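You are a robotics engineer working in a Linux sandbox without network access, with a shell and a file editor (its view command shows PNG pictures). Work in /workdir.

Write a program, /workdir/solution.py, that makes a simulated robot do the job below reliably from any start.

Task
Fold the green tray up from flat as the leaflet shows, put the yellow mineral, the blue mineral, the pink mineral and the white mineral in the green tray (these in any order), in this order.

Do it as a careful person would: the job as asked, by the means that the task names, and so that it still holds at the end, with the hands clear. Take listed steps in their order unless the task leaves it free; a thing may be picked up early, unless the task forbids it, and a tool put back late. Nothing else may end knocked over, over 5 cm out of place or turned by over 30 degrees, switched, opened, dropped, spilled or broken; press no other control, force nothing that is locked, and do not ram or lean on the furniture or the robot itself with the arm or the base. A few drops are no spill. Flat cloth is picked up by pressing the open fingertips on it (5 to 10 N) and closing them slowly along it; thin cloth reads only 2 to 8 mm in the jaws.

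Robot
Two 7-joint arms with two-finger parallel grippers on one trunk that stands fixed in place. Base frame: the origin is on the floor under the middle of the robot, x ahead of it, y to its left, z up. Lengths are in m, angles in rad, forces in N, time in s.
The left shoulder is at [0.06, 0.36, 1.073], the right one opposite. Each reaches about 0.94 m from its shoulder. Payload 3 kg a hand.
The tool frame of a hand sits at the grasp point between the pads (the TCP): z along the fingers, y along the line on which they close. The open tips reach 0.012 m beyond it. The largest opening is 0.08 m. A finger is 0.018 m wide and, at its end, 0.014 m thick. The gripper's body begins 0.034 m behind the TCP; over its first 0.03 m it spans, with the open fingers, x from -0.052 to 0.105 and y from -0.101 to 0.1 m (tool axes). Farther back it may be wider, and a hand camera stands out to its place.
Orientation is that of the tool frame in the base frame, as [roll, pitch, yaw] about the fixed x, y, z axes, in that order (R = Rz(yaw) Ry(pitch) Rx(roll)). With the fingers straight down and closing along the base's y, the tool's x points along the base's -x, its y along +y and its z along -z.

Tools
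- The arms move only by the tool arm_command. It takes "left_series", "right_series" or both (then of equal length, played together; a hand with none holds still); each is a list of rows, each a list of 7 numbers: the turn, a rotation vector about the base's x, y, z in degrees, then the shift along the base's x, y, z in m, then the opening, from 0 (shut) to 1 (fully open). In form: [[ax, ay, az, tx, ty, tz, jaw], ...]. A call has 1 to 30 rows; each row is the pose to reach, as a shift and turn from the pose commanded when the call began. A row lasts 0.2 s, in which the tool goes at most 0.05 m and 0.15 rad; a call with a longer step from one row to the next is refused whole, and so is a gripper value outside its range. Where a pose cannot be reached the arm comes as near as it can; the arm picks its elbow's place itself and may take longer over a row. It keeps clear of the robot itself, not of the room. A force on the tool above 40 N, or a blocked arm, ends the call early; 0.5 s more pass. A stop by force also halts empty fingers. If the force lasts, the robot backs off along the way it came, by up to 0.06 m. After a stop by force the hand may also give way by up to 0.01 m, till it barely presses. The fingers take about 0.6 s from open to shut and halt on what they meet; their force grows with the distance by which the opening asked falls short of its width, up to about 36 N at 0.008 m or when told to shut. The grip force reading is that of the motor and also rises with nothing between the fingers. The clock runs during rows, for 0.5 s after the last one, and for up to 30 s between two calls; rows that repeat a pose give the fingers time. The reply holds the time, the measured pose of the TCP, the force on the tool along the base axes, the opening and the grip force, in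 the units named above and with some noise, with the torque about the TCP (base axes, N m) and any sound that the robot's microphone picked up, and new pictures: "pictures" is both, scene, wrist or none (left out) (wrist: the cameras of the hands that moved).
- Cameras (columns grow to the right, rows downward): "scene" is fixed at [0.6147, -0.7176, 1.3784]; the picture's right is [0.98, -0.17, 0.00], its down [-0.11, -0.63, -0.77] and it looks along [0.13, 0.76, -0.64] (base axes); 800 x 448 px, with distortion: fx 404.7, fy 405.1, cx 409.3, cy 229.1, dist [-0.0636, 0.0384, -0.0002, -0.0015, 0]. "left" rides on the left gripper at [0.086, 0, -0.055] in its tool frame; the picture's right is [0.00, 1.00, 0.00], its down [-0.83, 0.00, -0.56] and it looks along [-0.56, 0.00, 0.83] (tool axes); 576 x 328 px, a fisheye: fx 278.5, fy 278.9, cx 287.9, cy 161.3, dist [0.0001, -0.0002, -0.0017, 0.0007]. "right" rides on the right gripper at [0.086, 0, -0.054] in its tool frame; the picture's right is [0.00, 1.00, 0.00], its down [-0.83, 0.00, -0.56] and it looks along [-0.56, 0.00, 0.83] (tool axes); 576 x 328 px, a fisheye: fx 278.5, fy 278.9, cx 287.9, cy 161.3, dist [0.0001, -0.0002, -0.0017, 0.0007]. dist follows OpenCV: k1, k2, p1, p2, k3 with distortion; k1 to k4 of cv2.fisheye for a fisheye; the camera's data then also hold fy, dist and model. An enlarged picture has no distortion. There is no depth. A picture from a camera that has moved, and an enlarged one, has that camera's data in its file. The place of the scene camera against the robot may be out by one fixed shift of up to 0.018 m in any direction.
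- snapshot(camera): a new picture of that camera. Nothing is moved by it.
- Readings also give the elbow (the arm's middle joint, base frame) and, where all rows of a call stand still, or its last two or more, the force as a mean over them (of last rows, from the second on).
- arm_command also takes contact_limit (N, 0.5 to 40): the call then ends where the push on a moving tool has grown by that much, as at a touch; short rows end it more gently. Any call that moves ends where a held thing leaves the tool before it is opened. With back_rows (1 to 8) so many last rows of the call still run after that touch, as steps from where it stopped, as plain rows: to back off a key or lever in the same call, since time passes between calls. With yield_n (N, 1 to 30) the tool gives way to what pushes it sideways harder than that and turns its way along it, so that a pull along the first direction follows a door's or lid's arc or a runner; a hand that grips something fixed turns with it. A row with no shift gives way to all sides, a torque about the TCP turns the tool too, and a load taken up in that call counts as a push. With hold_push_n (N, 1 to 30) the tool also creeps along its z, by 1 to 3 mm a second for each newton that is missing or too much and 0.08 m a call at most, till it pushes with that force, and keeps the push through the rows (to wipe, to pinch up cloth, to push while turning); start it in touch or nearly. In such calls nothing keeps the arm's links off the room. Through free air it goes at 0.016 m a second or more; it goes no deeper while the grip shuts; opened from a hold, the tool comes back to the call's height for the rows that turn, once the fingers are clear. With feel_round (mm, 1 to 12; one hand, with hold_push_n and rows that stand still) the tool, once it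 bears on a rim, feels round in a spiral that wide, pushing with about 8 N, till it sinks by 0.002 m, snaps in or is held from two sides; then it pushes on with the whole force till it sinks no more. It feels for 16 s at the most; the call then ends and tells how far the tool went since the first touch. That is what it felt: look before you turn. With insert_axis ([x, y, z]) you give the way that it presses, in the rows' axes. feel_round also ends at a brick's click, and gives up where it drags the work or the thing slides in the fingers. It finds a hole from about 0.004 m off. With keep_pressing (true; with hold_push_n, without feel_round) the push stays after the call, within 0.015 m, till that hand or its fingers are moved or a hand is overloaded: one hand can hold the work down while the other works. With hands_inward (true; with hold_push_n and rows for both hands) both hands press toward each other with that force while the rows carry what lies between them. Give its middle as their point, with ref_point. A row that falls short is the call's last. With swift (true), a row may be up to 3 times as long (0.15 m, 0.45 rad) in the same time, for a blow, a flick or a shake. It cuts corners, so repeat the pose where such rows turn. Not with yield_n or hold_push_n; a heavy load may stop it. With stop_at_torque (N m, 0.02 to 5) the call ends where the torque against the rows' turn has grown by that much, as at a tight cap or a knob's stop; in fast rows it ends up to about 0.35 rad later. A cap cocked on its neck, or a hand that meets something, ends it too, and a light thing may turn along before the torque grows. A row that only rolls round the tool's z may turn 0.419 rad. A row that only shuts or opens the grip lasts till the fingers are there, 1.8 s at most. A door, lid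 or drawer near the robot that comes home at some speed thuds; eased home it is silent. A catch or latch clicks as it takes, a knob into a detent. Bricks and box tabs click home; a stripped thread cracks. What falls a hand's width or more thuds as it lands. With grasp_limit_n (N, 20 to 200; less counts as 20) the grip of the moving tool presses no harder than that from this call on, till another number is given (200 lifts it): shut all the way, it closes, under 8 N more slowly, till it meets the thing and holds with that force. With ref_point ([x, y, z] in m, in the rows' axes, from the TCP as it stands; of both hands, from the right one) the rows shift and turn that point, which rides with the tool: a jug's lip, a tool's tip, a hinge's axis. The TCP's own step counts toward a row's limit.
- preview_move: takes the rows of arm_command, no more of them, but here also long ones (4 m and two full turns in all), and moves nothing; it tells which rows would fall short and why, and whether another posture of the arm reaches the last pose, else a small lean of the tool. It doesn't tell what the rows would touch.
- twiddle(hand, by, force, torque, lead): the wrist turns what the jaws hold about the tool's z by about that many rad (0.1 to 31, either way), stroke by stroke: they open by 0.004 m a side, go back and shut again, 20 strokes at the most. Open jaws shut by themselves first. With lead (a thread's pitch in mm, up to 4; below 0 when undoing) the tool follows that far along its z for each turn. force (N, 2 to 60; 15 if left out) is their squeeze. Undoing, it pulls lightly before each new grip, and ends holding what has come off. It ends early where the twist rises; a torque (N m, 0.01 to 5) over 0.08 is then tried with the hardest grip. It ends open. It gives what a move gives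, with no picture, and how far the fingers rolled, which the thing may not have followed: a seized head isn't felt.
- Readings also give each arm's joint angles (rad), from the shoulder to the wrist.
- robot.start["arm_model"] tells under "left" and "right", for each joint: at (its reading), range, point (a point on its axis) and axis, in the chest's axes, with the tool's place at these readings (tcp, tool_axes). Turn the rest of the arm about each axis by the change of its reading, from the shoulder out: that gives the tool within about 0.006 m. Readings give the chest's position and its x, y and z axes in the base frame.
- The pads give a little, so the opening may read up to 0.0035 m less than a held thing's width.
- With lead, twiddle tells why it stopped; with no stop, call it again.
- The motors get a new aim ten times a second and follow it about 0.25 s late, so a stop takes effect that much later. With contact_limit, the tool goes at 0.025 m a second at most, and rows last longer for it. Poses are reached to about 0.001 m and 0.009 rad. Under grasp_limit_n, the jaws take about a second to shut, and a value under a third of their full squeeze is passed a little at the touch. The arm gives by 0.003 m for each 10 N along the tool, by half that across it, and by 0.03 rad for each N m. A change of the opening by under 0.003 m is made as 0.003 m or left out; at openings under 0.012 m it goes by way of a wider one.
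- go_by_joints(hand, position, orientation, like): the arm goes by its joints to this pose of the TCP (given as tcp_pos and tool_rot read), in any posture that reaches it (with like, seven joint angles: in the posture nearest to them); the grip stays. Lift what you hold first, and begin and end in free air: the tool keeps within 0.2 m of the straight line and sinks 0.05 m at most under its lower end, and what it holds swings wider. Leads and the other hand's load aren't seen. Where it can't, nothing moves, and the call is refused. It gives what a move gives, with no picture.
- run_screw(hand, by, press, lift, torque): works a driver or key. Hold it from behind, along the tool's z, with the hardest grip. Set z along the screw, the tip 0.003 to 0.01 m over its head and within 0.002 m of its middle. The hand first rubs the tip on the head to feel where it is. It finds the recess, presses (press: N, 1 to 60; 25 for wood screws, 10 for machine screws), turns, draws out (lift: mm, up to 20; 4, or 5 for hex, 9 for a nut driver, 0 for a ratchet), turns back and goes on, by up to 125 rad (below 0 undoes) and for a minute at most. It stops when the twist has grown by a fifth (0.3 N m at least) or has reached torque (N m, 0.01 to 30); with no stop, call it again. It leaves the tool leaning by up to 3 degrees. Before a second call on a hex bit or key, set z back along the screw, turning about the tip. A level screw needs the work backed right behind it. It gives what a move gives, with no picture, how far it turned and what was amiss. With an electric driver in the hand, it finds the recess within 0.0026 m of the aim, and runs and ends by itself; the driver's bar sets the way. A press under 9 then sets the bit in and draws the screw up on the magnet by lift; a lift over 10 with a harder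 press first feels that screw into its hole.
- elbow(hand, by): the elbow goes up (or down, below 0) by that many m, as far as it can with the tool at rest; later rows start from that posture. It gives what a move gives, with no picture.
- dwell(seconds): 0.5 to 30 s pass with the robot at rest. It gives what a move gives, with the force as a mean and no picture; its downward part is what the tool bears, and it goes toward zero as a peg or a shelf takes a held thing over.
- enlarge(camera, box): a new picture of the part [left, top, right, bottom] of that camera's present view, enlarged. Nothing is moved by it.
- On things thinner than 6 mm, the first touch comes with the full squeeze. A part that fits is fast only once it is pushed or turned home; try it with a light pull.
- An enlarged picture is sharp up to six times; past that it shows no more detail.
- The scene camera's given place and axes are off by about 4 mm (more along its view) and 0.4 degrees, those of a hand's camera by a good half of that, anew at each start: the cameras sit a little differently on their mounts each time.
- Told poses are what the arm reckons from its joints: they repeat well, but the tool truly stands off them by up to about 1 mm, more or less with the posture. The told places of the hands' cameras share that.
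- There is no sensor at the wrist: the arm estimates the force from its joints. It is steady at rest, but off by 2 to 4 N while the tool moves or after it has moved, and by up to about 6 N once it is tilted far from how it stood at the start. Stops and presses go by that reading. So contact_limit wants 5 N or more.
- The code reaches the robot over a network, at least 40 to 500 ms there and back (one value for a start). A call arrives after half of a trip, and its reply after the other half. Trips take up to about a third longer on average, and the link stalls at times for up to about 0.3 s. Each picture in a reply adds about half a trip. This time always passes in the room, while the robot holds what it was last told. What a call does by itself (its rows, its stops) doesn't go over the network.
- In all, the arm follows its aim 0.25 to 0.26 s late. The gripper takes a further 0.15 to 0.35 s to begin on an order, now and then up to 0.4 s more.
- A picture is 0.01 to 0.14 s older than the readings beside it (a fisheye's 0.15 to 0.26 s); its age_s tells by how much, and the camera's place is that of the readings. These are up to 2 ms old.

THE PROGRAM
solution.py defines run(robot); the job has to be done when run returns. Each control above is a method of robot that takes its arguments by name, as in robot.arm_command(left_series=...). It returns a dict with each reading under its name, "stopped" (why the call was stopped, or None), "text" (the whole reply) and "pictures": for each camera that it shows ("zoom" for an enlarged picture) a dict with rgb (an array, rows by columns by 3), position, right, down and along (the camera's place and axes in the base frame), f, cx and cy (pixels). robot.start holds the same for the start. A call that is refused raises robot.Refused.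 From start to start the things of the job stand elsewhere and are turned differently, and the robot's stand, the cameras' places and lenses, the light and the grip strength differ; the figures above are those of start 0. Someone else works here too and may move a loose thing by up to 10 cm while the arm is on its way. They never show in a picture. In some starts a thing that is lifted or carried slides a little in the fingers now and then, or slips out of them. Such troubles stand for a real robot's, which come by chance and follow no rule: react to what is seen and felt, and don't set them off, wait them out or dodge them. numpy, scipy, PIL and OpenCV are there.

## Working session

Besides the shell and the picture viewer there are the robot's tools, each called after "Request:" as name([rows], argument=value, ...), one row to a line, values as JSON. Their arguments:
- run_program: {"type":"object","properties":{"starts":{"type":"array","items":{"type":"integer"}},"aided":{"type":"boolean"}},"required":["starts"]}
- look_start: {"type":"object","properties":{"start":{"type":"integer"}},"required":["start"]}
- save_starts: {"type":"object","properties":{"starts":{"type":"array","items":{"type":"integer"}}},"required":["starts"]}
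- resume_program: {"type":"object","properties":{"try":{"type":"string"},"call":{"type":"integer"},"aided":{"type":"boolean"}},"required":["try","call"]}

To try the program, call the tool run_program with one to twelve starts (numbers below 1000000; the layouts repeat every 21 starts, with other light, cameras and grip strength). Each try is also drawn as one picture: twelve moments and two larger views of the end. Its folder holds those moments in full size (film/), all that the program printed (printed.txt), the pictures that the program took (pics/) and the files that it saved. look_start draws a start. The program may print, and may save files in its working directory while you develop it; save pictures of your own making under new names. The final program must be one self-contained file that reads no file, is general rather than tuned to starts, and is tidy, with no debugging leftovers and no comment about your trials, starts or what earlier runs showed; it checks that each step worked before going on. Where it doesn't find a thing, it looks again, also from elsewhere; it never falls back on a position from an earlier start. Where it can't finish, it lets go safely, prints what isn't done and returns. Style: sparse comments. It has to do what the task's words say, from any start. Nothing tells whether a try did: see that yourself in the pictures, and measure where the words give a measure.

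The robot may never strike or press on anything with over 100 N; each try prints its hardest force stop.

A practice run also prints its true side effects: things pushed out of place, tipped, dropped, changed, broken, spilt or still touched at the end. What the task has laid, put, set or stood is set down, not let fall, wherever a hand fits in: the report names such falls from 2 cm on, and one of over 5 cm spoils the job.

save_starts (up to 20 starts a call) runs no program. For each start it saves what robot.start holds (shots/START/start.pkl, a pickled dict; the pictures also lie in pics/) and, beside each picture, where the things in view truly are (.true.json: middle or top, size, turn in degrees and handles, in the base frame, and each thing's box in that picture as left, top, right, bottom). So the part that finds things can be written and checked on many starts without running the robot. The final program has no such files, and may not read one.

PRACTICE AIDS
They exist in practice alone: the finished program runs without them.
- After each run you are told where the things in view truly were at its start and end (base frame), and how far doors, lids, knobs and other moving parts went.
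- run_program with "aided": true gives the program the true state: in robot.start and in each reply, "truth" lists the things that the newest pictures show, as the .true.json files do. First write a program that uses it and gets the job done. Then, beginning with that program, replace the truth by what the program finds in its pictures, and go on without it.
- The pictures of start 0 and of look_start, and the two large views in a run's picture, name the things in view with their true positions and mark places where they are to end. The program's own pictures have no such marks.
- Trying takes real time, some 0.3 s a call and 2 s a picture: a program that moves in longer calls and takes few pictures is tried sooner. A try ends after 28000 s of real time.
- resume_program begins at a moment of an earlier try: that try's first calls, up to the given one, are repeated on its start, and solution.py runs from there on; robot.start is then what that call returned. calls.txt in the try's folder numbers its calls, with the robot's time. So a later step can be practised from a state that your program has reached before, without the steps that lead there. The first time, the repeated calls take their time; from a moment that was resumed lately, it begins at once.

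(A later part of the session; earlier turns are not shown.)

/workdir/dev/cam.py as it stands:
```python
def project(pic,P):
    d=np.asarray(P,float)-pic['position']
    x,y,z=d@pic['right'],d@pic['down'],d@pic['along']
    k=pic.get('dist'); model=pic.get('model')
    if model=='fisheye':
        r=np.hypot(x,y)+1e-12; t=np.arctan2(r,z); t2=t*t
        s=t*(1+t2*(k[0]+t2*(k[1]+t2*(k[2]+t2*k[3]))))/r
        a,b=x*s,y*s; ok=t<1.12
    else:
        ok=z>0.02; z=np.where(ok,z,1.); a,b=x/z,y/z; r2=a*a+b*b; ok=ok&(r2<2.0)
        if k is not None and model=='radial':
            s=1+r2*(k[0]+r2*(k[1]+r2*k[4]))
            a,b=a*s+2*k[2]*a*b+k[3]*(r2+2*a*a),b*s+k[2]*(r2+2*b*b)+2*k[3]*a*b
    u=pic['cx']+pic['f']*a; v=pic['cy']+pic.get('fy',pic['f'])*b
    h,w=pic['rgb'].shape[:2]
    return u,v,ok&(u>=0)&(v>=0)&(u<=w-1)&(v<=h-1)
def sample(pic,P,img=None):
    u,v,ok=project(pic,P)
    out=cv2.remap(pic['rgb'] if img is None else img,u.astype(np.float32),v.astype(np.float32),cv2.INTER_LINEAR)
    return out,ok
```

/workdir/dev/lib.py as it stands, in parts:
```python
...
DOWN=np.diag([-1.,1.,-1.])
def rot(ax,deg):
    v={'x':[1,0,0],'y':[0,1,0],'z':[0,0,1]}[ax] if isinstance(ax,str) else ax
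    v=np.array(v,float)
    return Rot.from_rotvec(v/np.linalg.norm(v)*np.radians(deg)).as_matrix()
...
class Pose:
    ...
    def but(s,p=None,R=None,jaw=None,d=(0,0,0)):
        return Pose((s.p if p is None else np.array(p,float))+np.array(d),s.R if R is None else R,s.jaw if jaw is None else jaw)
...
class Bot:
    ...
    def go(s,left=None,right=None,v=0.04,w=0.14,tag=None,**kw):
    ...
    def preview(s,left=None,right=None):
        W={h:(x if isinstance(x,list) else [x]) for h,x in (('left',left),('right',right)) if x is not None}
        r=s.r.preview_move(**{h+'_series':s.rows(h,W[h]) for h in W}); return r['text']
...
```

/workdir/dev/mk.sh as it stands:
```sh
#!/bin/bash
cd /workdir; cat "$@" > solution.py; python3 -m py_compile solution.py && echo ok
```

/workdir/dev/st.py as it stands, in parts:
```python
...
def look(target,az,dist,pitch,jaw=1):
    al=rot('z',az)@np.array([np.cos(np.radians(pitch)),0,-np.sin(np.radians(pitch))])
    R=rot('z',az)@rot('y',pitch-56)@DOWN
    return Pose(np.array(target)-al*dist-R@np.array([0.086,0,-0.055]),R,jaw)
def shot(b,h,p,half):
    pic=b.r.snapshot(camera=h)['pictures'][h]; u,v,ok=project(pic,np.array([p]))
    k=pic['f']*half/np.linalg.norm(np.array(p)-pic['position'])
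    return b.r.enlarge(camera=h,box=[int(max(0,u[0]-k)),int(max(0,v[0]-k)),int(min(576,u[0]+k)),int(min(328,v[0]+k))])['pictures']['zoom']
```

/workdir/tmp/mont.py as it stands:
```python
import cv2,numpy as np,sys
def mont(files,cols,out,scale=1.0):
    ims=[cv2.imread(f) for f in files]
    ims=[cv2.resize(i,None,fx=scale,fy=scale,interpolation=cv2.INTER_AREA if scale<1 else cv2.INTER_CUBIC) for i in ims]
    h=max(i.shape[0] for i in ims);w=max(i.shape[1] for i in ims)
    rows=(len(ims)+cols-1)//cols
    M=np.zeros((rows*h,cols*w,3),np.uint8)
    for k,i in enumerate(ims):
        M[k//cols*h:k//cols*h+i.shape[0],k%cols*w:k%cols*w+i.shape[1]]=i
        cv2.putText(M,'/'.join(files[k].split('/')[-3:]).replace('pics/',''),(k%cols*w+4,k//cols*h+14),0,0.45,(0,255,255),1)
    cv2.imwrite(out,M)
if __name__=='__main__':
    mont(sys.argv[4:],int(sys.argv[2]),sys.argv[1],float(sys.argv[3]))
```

```bash
cd /workdir; ls runs/036_start5/pics/*.png; python3 tmp/mont.py tmp/m1.png 3 1.0 $(ls runs/036_start5/pics/*.png | grep -v scene) runs/036_start15/pics/$(ls runs/036_start15/pics | grep right.png | tail -1) $(ls runs/036_start19/pics/*right.png | tail -1) $(ls runs/036_start2/pics/*left.png | tail -1) $(ls runs/036_start10/pics/*right.png | tail -1)
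```

```text
runs/036_start5/pics/000_left.png
runs/036_start5/pics/000_right.png
runs/036_start5/pics/000_scene.png
runs/036_start5/pics/002_left.png
runs/036_start5/pics/002_right.png
runs/036_start5/pics/002_scene.png
runs/036_start5/pics/004_left.png
runs/036_start5/pics/007_left.png
runs/036_start5/pics/009_left.png
runs/036_start5/pics/013_right.png
runs/036_start5/pics/016_right.png
runs/036_start5/pics/018_right.png
```

View /workdir/tmp/m1.png

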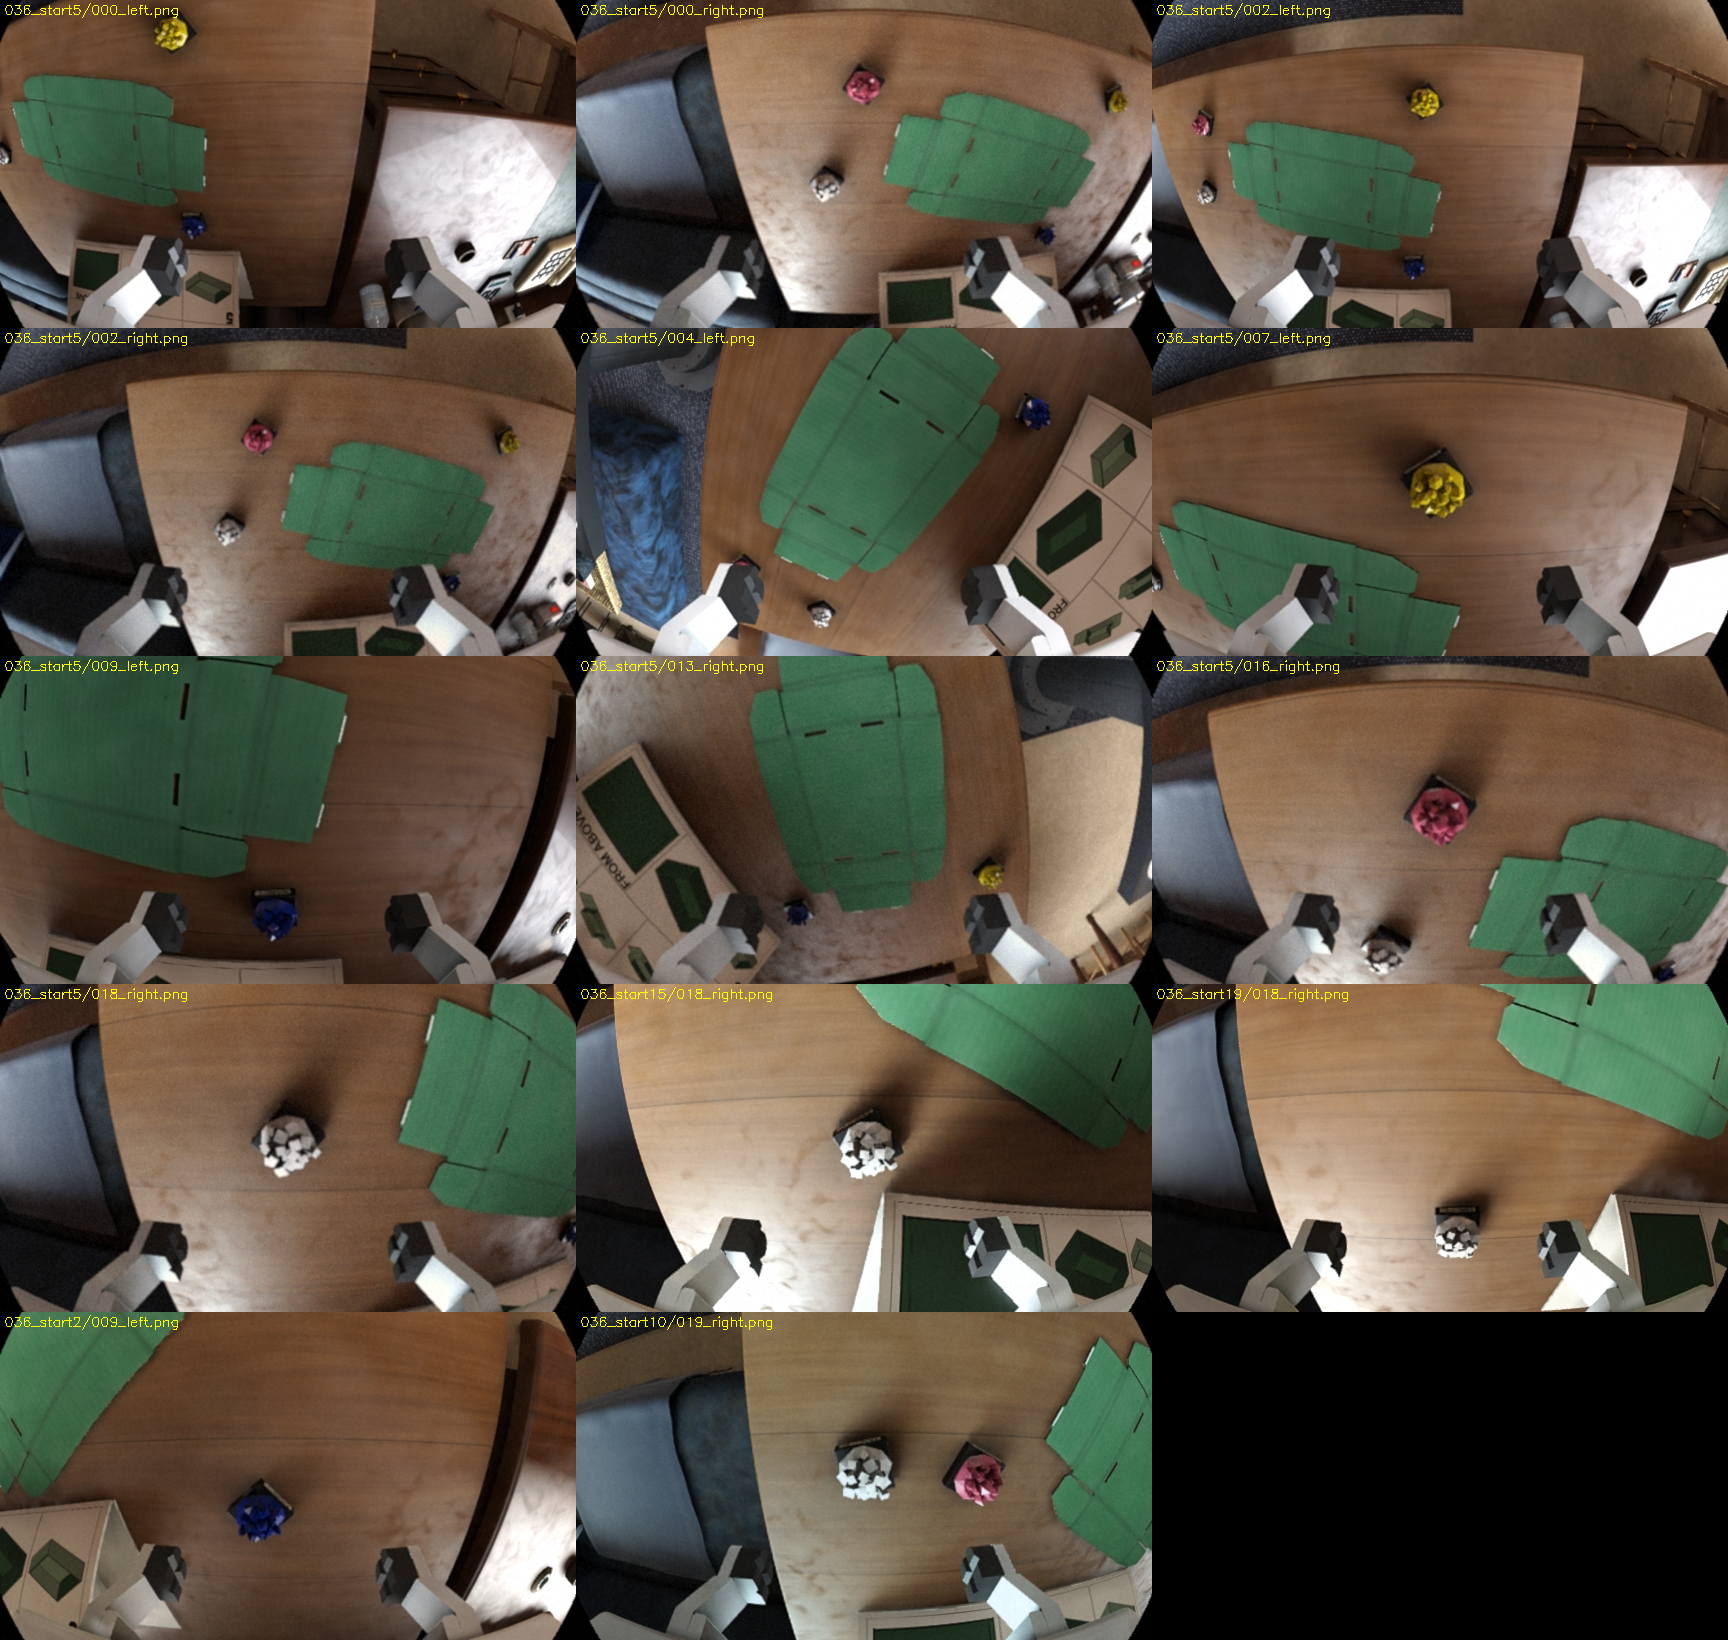

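```bash
cd /workdir; cat > tmp/ld.py <<'EOF'
import numpy as np, cv2, json, glob, sys
exec(open('/workdir/dev/cam.py').read())
def load(f):
    d=json.load(open(f[:-4]+'.json'))
    for k in ('position','right','down','along'): d[k]=np.array(d[k],float)
    d['rgb']=cv2.imread(f)[:,:,::-1].copy(); return d
EOF
cat > tmp/o3.py <<'EOF'
exec(open('/workdir/tmp/ld.py').read())
ims=[]
for r in sys.argv[1:]:
    xs=np.arange(1.1,0.44,-0.002); ys=np.arange(0.5,-0.6,-0.002)
    X,Y=np.meshgrid(xs,ys,indexing='ij'); P=np.dstack([X,Y,0*X+0.74])
    L,_=sample(load(f'runs/{r}/pics/002_left.png'),P); R,_=sample(load(f'runs/{r}/pics/002_right.png'),P)
    im=np.where((Y>-0.03)[...,None],L,R)[:,:,::-1].copy()
    for x in (0.511,0.8,0.9): i=int((1.1-x)/0.002); im[i,::4]=255
    for y in (0.38,-0.47,0): j=int((0.5-y)/0.002); im[::4,j]=255
    cv2.putText(im,r,(4,14),0,0.5,(0,255,255)); ims.append(im)
while len(ims)%3: ims.append(0*im)
cv2.imwrite('tmp/m1.png',np.vstack([np.hstack(ims[i:i+3]) for i in range(0,len(ims),3)]))
EOF
python3 tmp/o3.py 036_start{5,2,6,15,19,10}
cat > dev/c2.py <<'EOF'
def job(robot,b):
    out=open('out.txt','w')
    for h,s in (('left',1),('right',-1)):
      for flip in (0,180):
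        b.go(**{h:Pose((0.6,0.3*s,0.95),rot('z',-flip*s/2)@DOWN,1)})
        b.go(**{h:Pose((0.6,0.3*s,0.95),rot('z',-flip*s)@DOWN,1)})
        for z in (0.765,0.85):
          o=[]
          for lam in (0,10,20,30,40,50):
            R=rot('z',-15*s)@rot('y',-lam)@rot('z',flip)@DOWN
            lo,hi=0.7,0.95
            for k in range(5):
                D=(lo+hi)/2; p=[0.06+D*np.cos(np.radians(15)),s*(0.36-D*np.sin(np.radians(15))),z]
                t=b.preview(**{h:Pose(p,R,1)})
                if k==0 and lam in(0,50) and z<0.8 and flip==0 and s>0: out.write(t+'\n')
                if 'short' in t: hi=D
                else: lo=D
            o.append(round(lo,3))
          print(h,flip,z,o)
        if flip: b.go(**{h:Pose((0.6,0.3*s,0.95),rot('z',-flip*s/2)@DOWN,1)}); b.go(**{h:Pose((0.5,0.35*s,0.95),DOWN,1)})
    out.close()
EOF
sh dev/mk.sh dev/lib.py dev/cam.py dev/st.py dev/c2.py
```

```text
ok
```

View /workdir/tmp/m1.png

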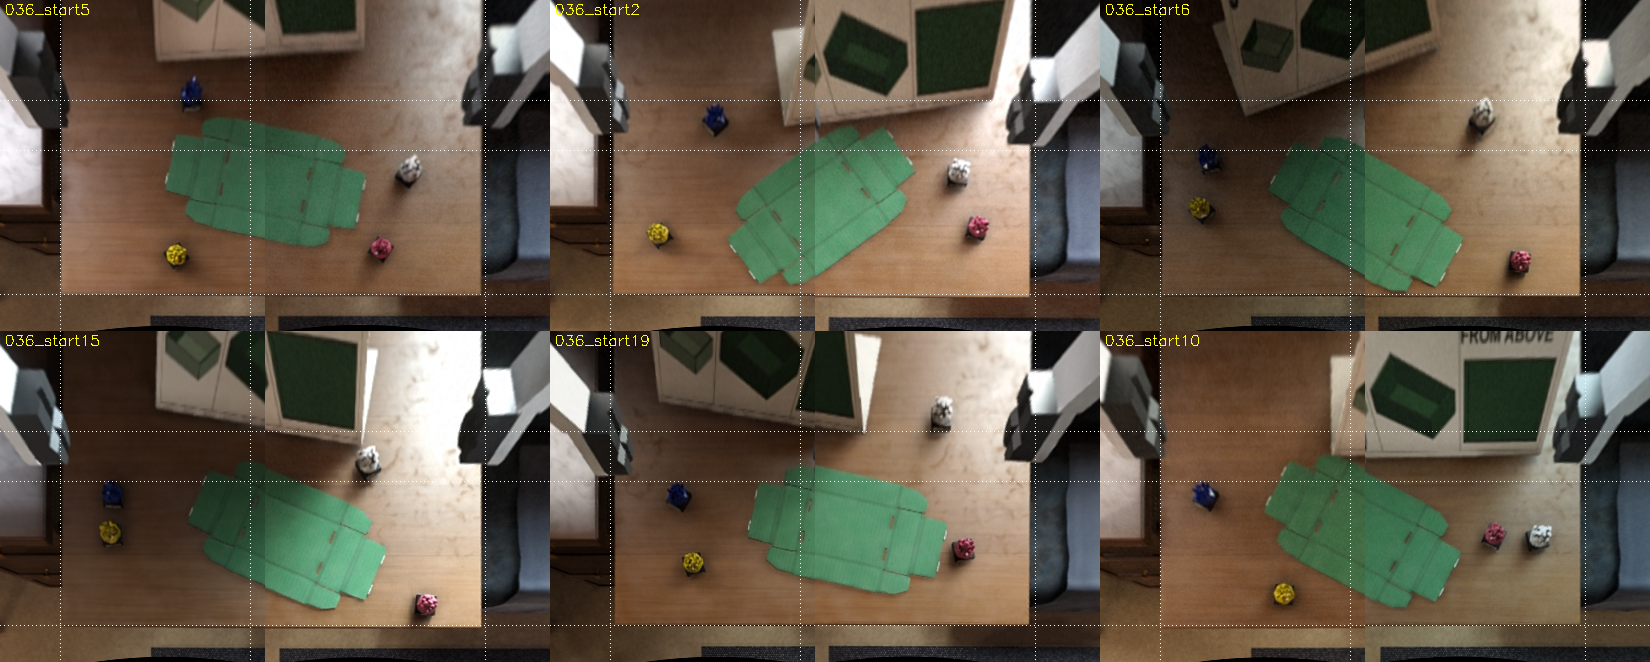

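Request:
run_program(starts=[5], aided=true)

```text
start 5: the program ran to its end; ended at 114 s after 252 calls; force stops 0; side effects: none; picture: runs/037_start5/film.png
truly, at the start (base frame, m): green tray middle [0.734, -0.029, 0.741], turned -101.0 degrees; yellow mineral middle [0.587, 0.151, 0.758], turned -57.0 degrees; green tray inside top [0.738, -0.03, 0.743], turned -101.0 degrees; blue mineral middle [0.892, 0.123, 0.759], turned -85.0 degrees; pink mineral middle [0.6, -0.26, 0.759], turned -123.0 degrees; white mineral middle [0.747, -0.314, 0.759], turned -39.0 degrees; green tray right inner wall middle [0.7, -0.197, 0.741], turned to 0.0 degrees (shut 90.0, open 0.0); green tray right front ear middle [0.629, -0.127, 0.741], turned to 0.0 degrees (shut 90.0, open 0.0); green tray right wall top middle [0.706, -0.171, 0.741], turned to 0.0 degrees (shut 90.0, open 0.0); green tray left front ear middle [0.674, 0.102, 0.741], turned to 0.0 degrees (shut 90.0, open 0.0); green tray right outer wall middle [0.711, -0.144, 0.741], turned to 0.0 degrees (shut 90.0, open 0.0); green tray left inner wall middle [0.768, 0.139, 0.741], turned to 0.0 degrees (shut 90.0, open 0.0); green tray left wall top middle [0.762, 0.113, 0.741], turned to 0.0 degrees (shut 90.0, open 0.0); green tray left outer wall middle [0.757, 0.086, 0.741], turned to 0.0 degrees (shut 90.0, open 0.0); green tray right back ear middle [0.794, -0.16, 0.741], turned to 0.0 degrees (shut 90.0, open 0.0); green tray front wall middle [0.65, -0.012, 0.741], turned to 0.0 degrees (shut 90.0, open 0.0)
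truly, at the end (base frame, m): green tray middle [0.734, -0.029, 0.741], turned -101.0 degrees; yellow mineral middle [0.587, 0.151, 0.758], turned -57.0 degrees; green tray inside top [0.738, -0.03, 0.743], turned -101.0 degrees; blue mineral middle [0.892, 0.123, 0.759], turned -85.0 degrees; pink mineral middle [0.6, -0.26, 0.759], turned -123.0 degrees; white mineral middle [0.747, -0.314, 0.759], turned -39.0 degrees; green tray right inner wall middle [0.7, -0.197, 0.741], turned to 0.0 degrees (shut 90.0, open 0.0); green tray right front ear middle [0.629, -0.127, 0.741], turned to 0.0 degrees (shut 90.0, open 0.0); green tray right wall top middle [0.706, -0.171, 0.741], turned to 0.0 degrees (shut 90.0, open 0.0); green tray right outer wall middle [0.711, -0.144, 0.741], turned to 0.0 degrees (shut 90.0, open 0.0); green tray left front ear middle [0.674, 0.102, 0.741], turned to 0.0 degrees (shut 90.0, open 0.0); green tray left inner wall middle [0.768, 0.139, 0.741], turned to 0.0 degrees (shut 90.0, open 0.0); green tray right back ear middle [0.794, -0.16, 0.741], turned to 0.0 degrees (shut 90.0, open 0.0); green tray left wall top middle [0.762, 0.113, 0.741], turned to 0.0 degrees (shut 90.0, open 0.0); green tray left outer wall middle [0.757, 0.086, 0.741], turned to 0.0 degrees (shut 90.0, open 0.0); green tray front wall middle [0.65, -0.012, 0.741], turned to 0.0 degrees (shut 90.0, open 0.0)
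truly, parts that move: green tray right inner wall turns from 90 (shut) to 0 (open) degrees: 0 at the start, 0 to 0 on the way, 0 at the end; green tray right front ear turns from 90 (shut) to 0 (open) degrees: 0 at the start, 0 to 0 on the way, 0 at the end; green tray right wall top turns from 90 (shut) to 0 (open) degrees: 0 at the start, 0 to 0 on the way, 0 at the end; green tray left front ear turns from 90 (shut) to 0 (open) degrees: 0 at the start, 0 to 0 on the way, 0 at the end; green tray right outer wall turns from 90 (shut) to 0 (open) degrees: 0 at the start, 0 to 0 on the way, 0 at the end; green tray left inner wall turns from 90 (shut) to 0 (open) degrees: 0 at the start, 0 to 0 on the way, 0 at the end; green tray left wall top turns from 90 (shut) to 0 (open) degrees: 0 at the start, 0 to 0 on the way, 0 at the end; green tray left outer wall turns from 90 (shut) to 0 (open) degrees: 0 at the start, 0 to 0 on the way, 0 at the end
left 0 0.765 [0.802, 0.833, 0.856, 0.88, 0.887, 0.895]
left 0 0.85 [0.809, 0.841, 0.872, 0.895, 0.911, 0.919]
left 180 0.765 [0.802, 0.833, 0.856, 0.88, 0.887, 0.887]
left 180 0.85 [0.809, 0.841, 0.872, 0.895, 0.911, 0.919]
right 0 0.765 [0.802, 0.833, 0.856, 0.88, 0.887, 0.887]
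right 0 0.85 [0.809, 0.841, 0.872, 0.895, 0.911, 0.919]
right 180 0.765 [0.802, 0.833, 0.856, 0.88, 0.887, 0.887]
right 180 0.85 [0.809, 0.841, 0.872, 0.895, 0.911, 0.919]
```

```bash
cd /workdir
cat > dev/c2.py <<'EOF'
def job(robot,b):
    b.soft=True; tr=dict(b.truth)
    for h,n in (('left','yellow'),('right','pink'),('right','white'),('left','blue')):
        m=tr[n+' mineral']; c=np.array(m['centre']); yaw=(m['yaw']+45)%90-45
        P=look(c,yaw,0.19,38); P.p[2]+=0.0
        b.go(**{h:[P.but(d=(0,0,0.08)),P]}); shot(b,h,c,0.035)
        o=[]
        for dy,z in ((0,0.003),(0,0.008),(0,0.012),(0,0.018),(0,0.026),(45*np.sign(-yaw),0.015)):
            R=rot('z',yaw+dy)@DOWN; G=Pose([c[0],c[1],0.752+z],R,0.85)
            if not o: b.go(**{h:G.but(d=(0,0,0.08))})
            b.go(**{h:G},v=0.015); b.go(**{h:[G.but(jaw=0)]*4},pictures='wrist' if z==0.008 else 'none')
            o.append((z,b.last[h+'_finger_gap']))
            try: b.go(**{h:[G]*3})
            except Abort: pass
        print(n,o,b.truth[n+' mineral']['yaw']-m['yaw'])
        b.go(**{h:G.but(d=(0,0,0.12))})
EOF
sh dev/mk.sh dev/lib.py dev/cam.py dev/st.py dev/c2.py
```

```text
ok
```

Request:
run_program(starts=[14], aided=true)

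```text
start 14: the program ran to its end; ended at 61 s after 42 calls; force stops 1, the hardest at 40 N; side effects: sp rhodonite is still touched; picture: runs/038_start14/film.png
truly, at the start (base frame, m): green tray middle [0.672, -0.039, 0.741], turned -73.0 degrees; yellow mineral middle [0.603, 0.219, 0.758], turned -82.0 degrees; green tray inside top [0.676, -0.038, 0.743], turned -73.0 degrees; blue mineral middle [0.743, 0.212, 0.759], turned -125.0 degrees; pink mineral middle [0.615, -0.33, 0.759], turned -72.0 degrees; white mineral middle [0.759, -0.366, 0.759], turned -46.0 degrees; green tray left inner wall middle [0.623, 0.126, 0.741], turned to 0.0 degrees (shut 90.0, open 0.0); green tray right front ear middle [0.625, -0.175, 0.741], turned to 0.0 degrees (shut 90.0, open 0.0); green tray left wall top middle [0.631, 0.1, 0.741], turned to 0.0 degrees (shut 90.0, open 0.0); green tray left outer wall middle [0.639, 0.074, 0.741], turned to 0.0 degrees (shut 90.0, open 0.0); green tray left back ear middle [0.72, 0.097, 0.741], turned to 0.0 degrees (shut 90.0, open 0.0); green tray right inner wall middle [0.721, -0.204, 0.741], turned to 0.0 degrees (shut 90.0, open 0.0); green tray right wall top middle [0.714, -0.178, 0.741], turned to 0.0 degrees (shut 90.0, open 0.0); green tray right outer wall middle [0.706, -0.152, 0.741], turned to 0.0 degrees (shut 90.0, open 0.0); green tray front wall middle [0.59, -0.063, 0.741], turned to 0.0 degrees (shut 90.0, open 0.0); green tray left front ear middle [0.558, 0.049, 0.741], turned to 0.0 degrees (shut 90.0, open 0.0)
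truly, at the end (base frame, m): green tray middle [0.672, -0.039, 0.741], turned -73.0 degrees; yellow mineral middle [0.603, 0.219, 0.758], turned -83.0 degrees; green tray inside top [0.676, -0.038, 0.743], turned -73.0 degrees; blue mineral middle [0.743, 0.212, 0.759], turned -125.0 degrees; pink mineral middle [0.616, -0.33, 0.759], turned -73.0 degrees; white mineral middle [0.759, -0.366, 0.759], turned -46.0 degrees; green tray right front ear middle [0.625, -0.175, 0.741], turned to 0.0 degrees (shut 90.0, open 0.0); green tray right inner wall middle [0.721, -0.204, 0.741], turned to 0.0 degrees (shut 90.0, open 0.0); green tray left inner wall middle [0.623, 0.126, 0.741], turned to 0.0 degrees (shut 90.0, open 0.0); green tray right wall top middle [0.714, -0.178, 0.741], turned to 0.0 degrees (shut 90.0, open 0.0); green tray left wall top middle [0.631, 0.1, 0.741], turned to 0.0 degrees (shut 90.0, open 0.0); green tray right outer wall middle [0.706, -0.152, 0.741], turned to 0.0 degrees (shut 90.0, open 0.0); green tray left outer wall middle [0.639, 0.074, 0.741], turned to 0.0 degrees (shut 90.0, open 0.0); green tray left back ear middle [0.72, 0.097, 0.741], turned to 0.0 degrees (shut 90.0, open 0.0); green tray left front ear middle [0.558, 0.049, 0.741], turned to 0.0 degrees (shut 90.0, open 0.0); green tray right back ear middle [0.786, -0.127, 0.741], turned to 0.0 degrees (shut 90.0, open 0.0)
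truly, parts that move: green tray left inner wall turns from 90 (shut) to 0 (open) degrees: 0 at the start, 0 to 0 on the way, 0 at the end; green tray right front ear turns from 90 (shut) to 0 (open) degrees: 0 at the start, 0 to 0 on the way, 0 at the end; green tray left wall top turns from 90 (shut) to 0 (open) degrees: 0 at the start, 0 to 0 on the way, 0 at the end; green tray left outer wall turns from 90 (shut) to 0 (open) degrees: 0 at the start, 0 to 0 on the way, 0 at the end; green tray left back ear turns from 90 (shut) to 0 (open) degrees: 0 at the start, 0 to 0 on the way, 0 at the end; green tray right inner wall turns from 90 (shut) to 0 (open) degrees: 0 at the start, 0 to 0 on the way, 0 at the end; green tray right wall top turns from 90 (shut) to 0 (open) degrees: 0 at the start, 0 to 0 on the way, 0 at the end; green tray right outer wall turns from 90 (shut) to 0 (open) degrees: 0 at the start, 0 to 0 on the way, 0 at the end
yellow [(0.003, 0.0376), (0.008, 0.0374), (0.012, 0.0372), (0.018, 0.0354), (0.026, 0.0315), (0.015, 0.034)] -1.0
[ABORT None] t=60.7 R e=0.0,0.0,0.0 F=2,-0,4 g=0.0 STOP:stopped in row 3 (right hand): the force on the tool passed its limit at 40 | stops so far: 1, the hardest at 40 N |  @0.672,-0.039 17 t0
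```

```bash
cd /workdir; tail -8 runs/038_start14/calls.txt; ls runs/038_start14/pics/*.png | tr '\n' ' '; python3 tmp/mont.py tmp/m1.png 2 0.9 runs/038_start14/pics/*zoom.png $(ls runs/038_start14/pics/*left.png | tail -1) $(ls runs/038_start14/pics/*right.png | tail -1)
```

```text
35 51.0 s arm_command
36 52.8 s arm_command
37 53.7 s arm_command
38 55.5 s arm_command
39 57.2 s arm_command
40 58.0 s arm_command
41 60.7 s arm_command
42 60.9 s snapshot
runs/038_start14/pics/000_left.png runs/038_start14/pics/000_right.png runs/038_start14/pics/000_scene.png runs/038_start14/pics/002_left.png runs/038_start14/pics/003_zoom.png runs/038_start14/pics/010_left.png runs/038_start14/pics/031_right.png runs/038_start14/pics/032_zoom.png runs/038_start14/pics/039_right.png runs/038_start14/pics/052_scene.png 
```

View /workdir/tmp/m1.png

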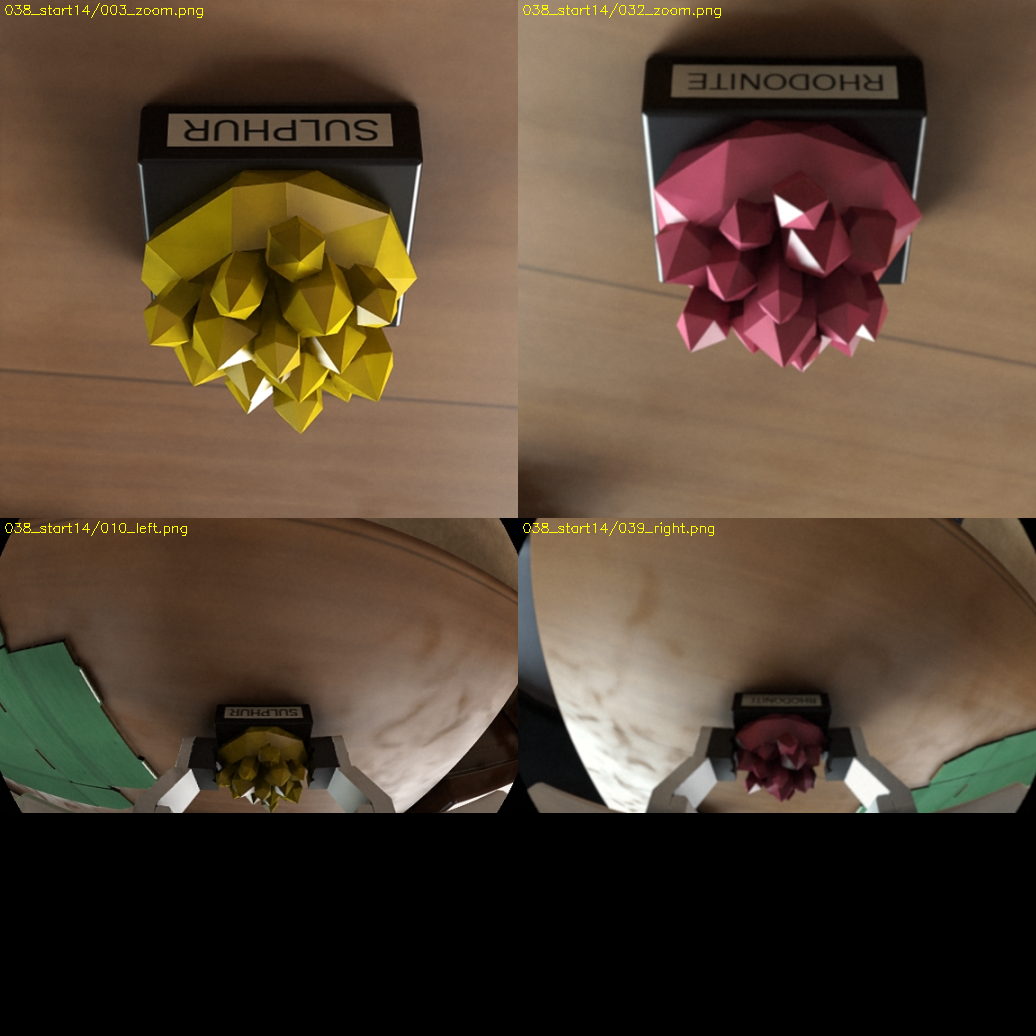

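```bash
cd /workdir; cat > tmp/o4.py <<'EOF'
exec(open('/workdir/tmp/ld.py').read())
r='036_start5'; t=json.load(open(f'runs/{r}/truth.json'))['tray']; c=np.array(t['centre']); a=np.radians(t['yaw']+90)
R=np.array([[np.cos(a),-np.sin(a)],[np.sin(a),np.cos(a)]]); s=0.00025
us=np.arange(0.125,-0.125,-s); vs=np.arange(0.21,-0.01,-s); U,V=np.meshgrid(us,vs,indexing='ij')
P=np.dstack([np.dstack([U,V])@R.T+c[:2],0*U+0.743]); ims=[]
for f in ('009_left','004_left'):
    im=sample(load(f'runs/{r}/pics/{f}.png'),P)[0][:,:,::-1].copy(); im=cv2.convertScaleAbs(im,alpha=1.6)
    for u in range(-120,121,10):
        for v in range(0,201,10): cv2.circle(im,(int((0.21-v/1e3)/s),int((0.125-u/1e3)/s)),2 if (u%50==0 and v%50==0) else 0,(255,255,255),-1)
    ims.append(im)
cv2.imwrite('tmp/m1.png',np.hstack(ims))
EOF
python3 tmp/o4.py
```

```text
(no output)
```

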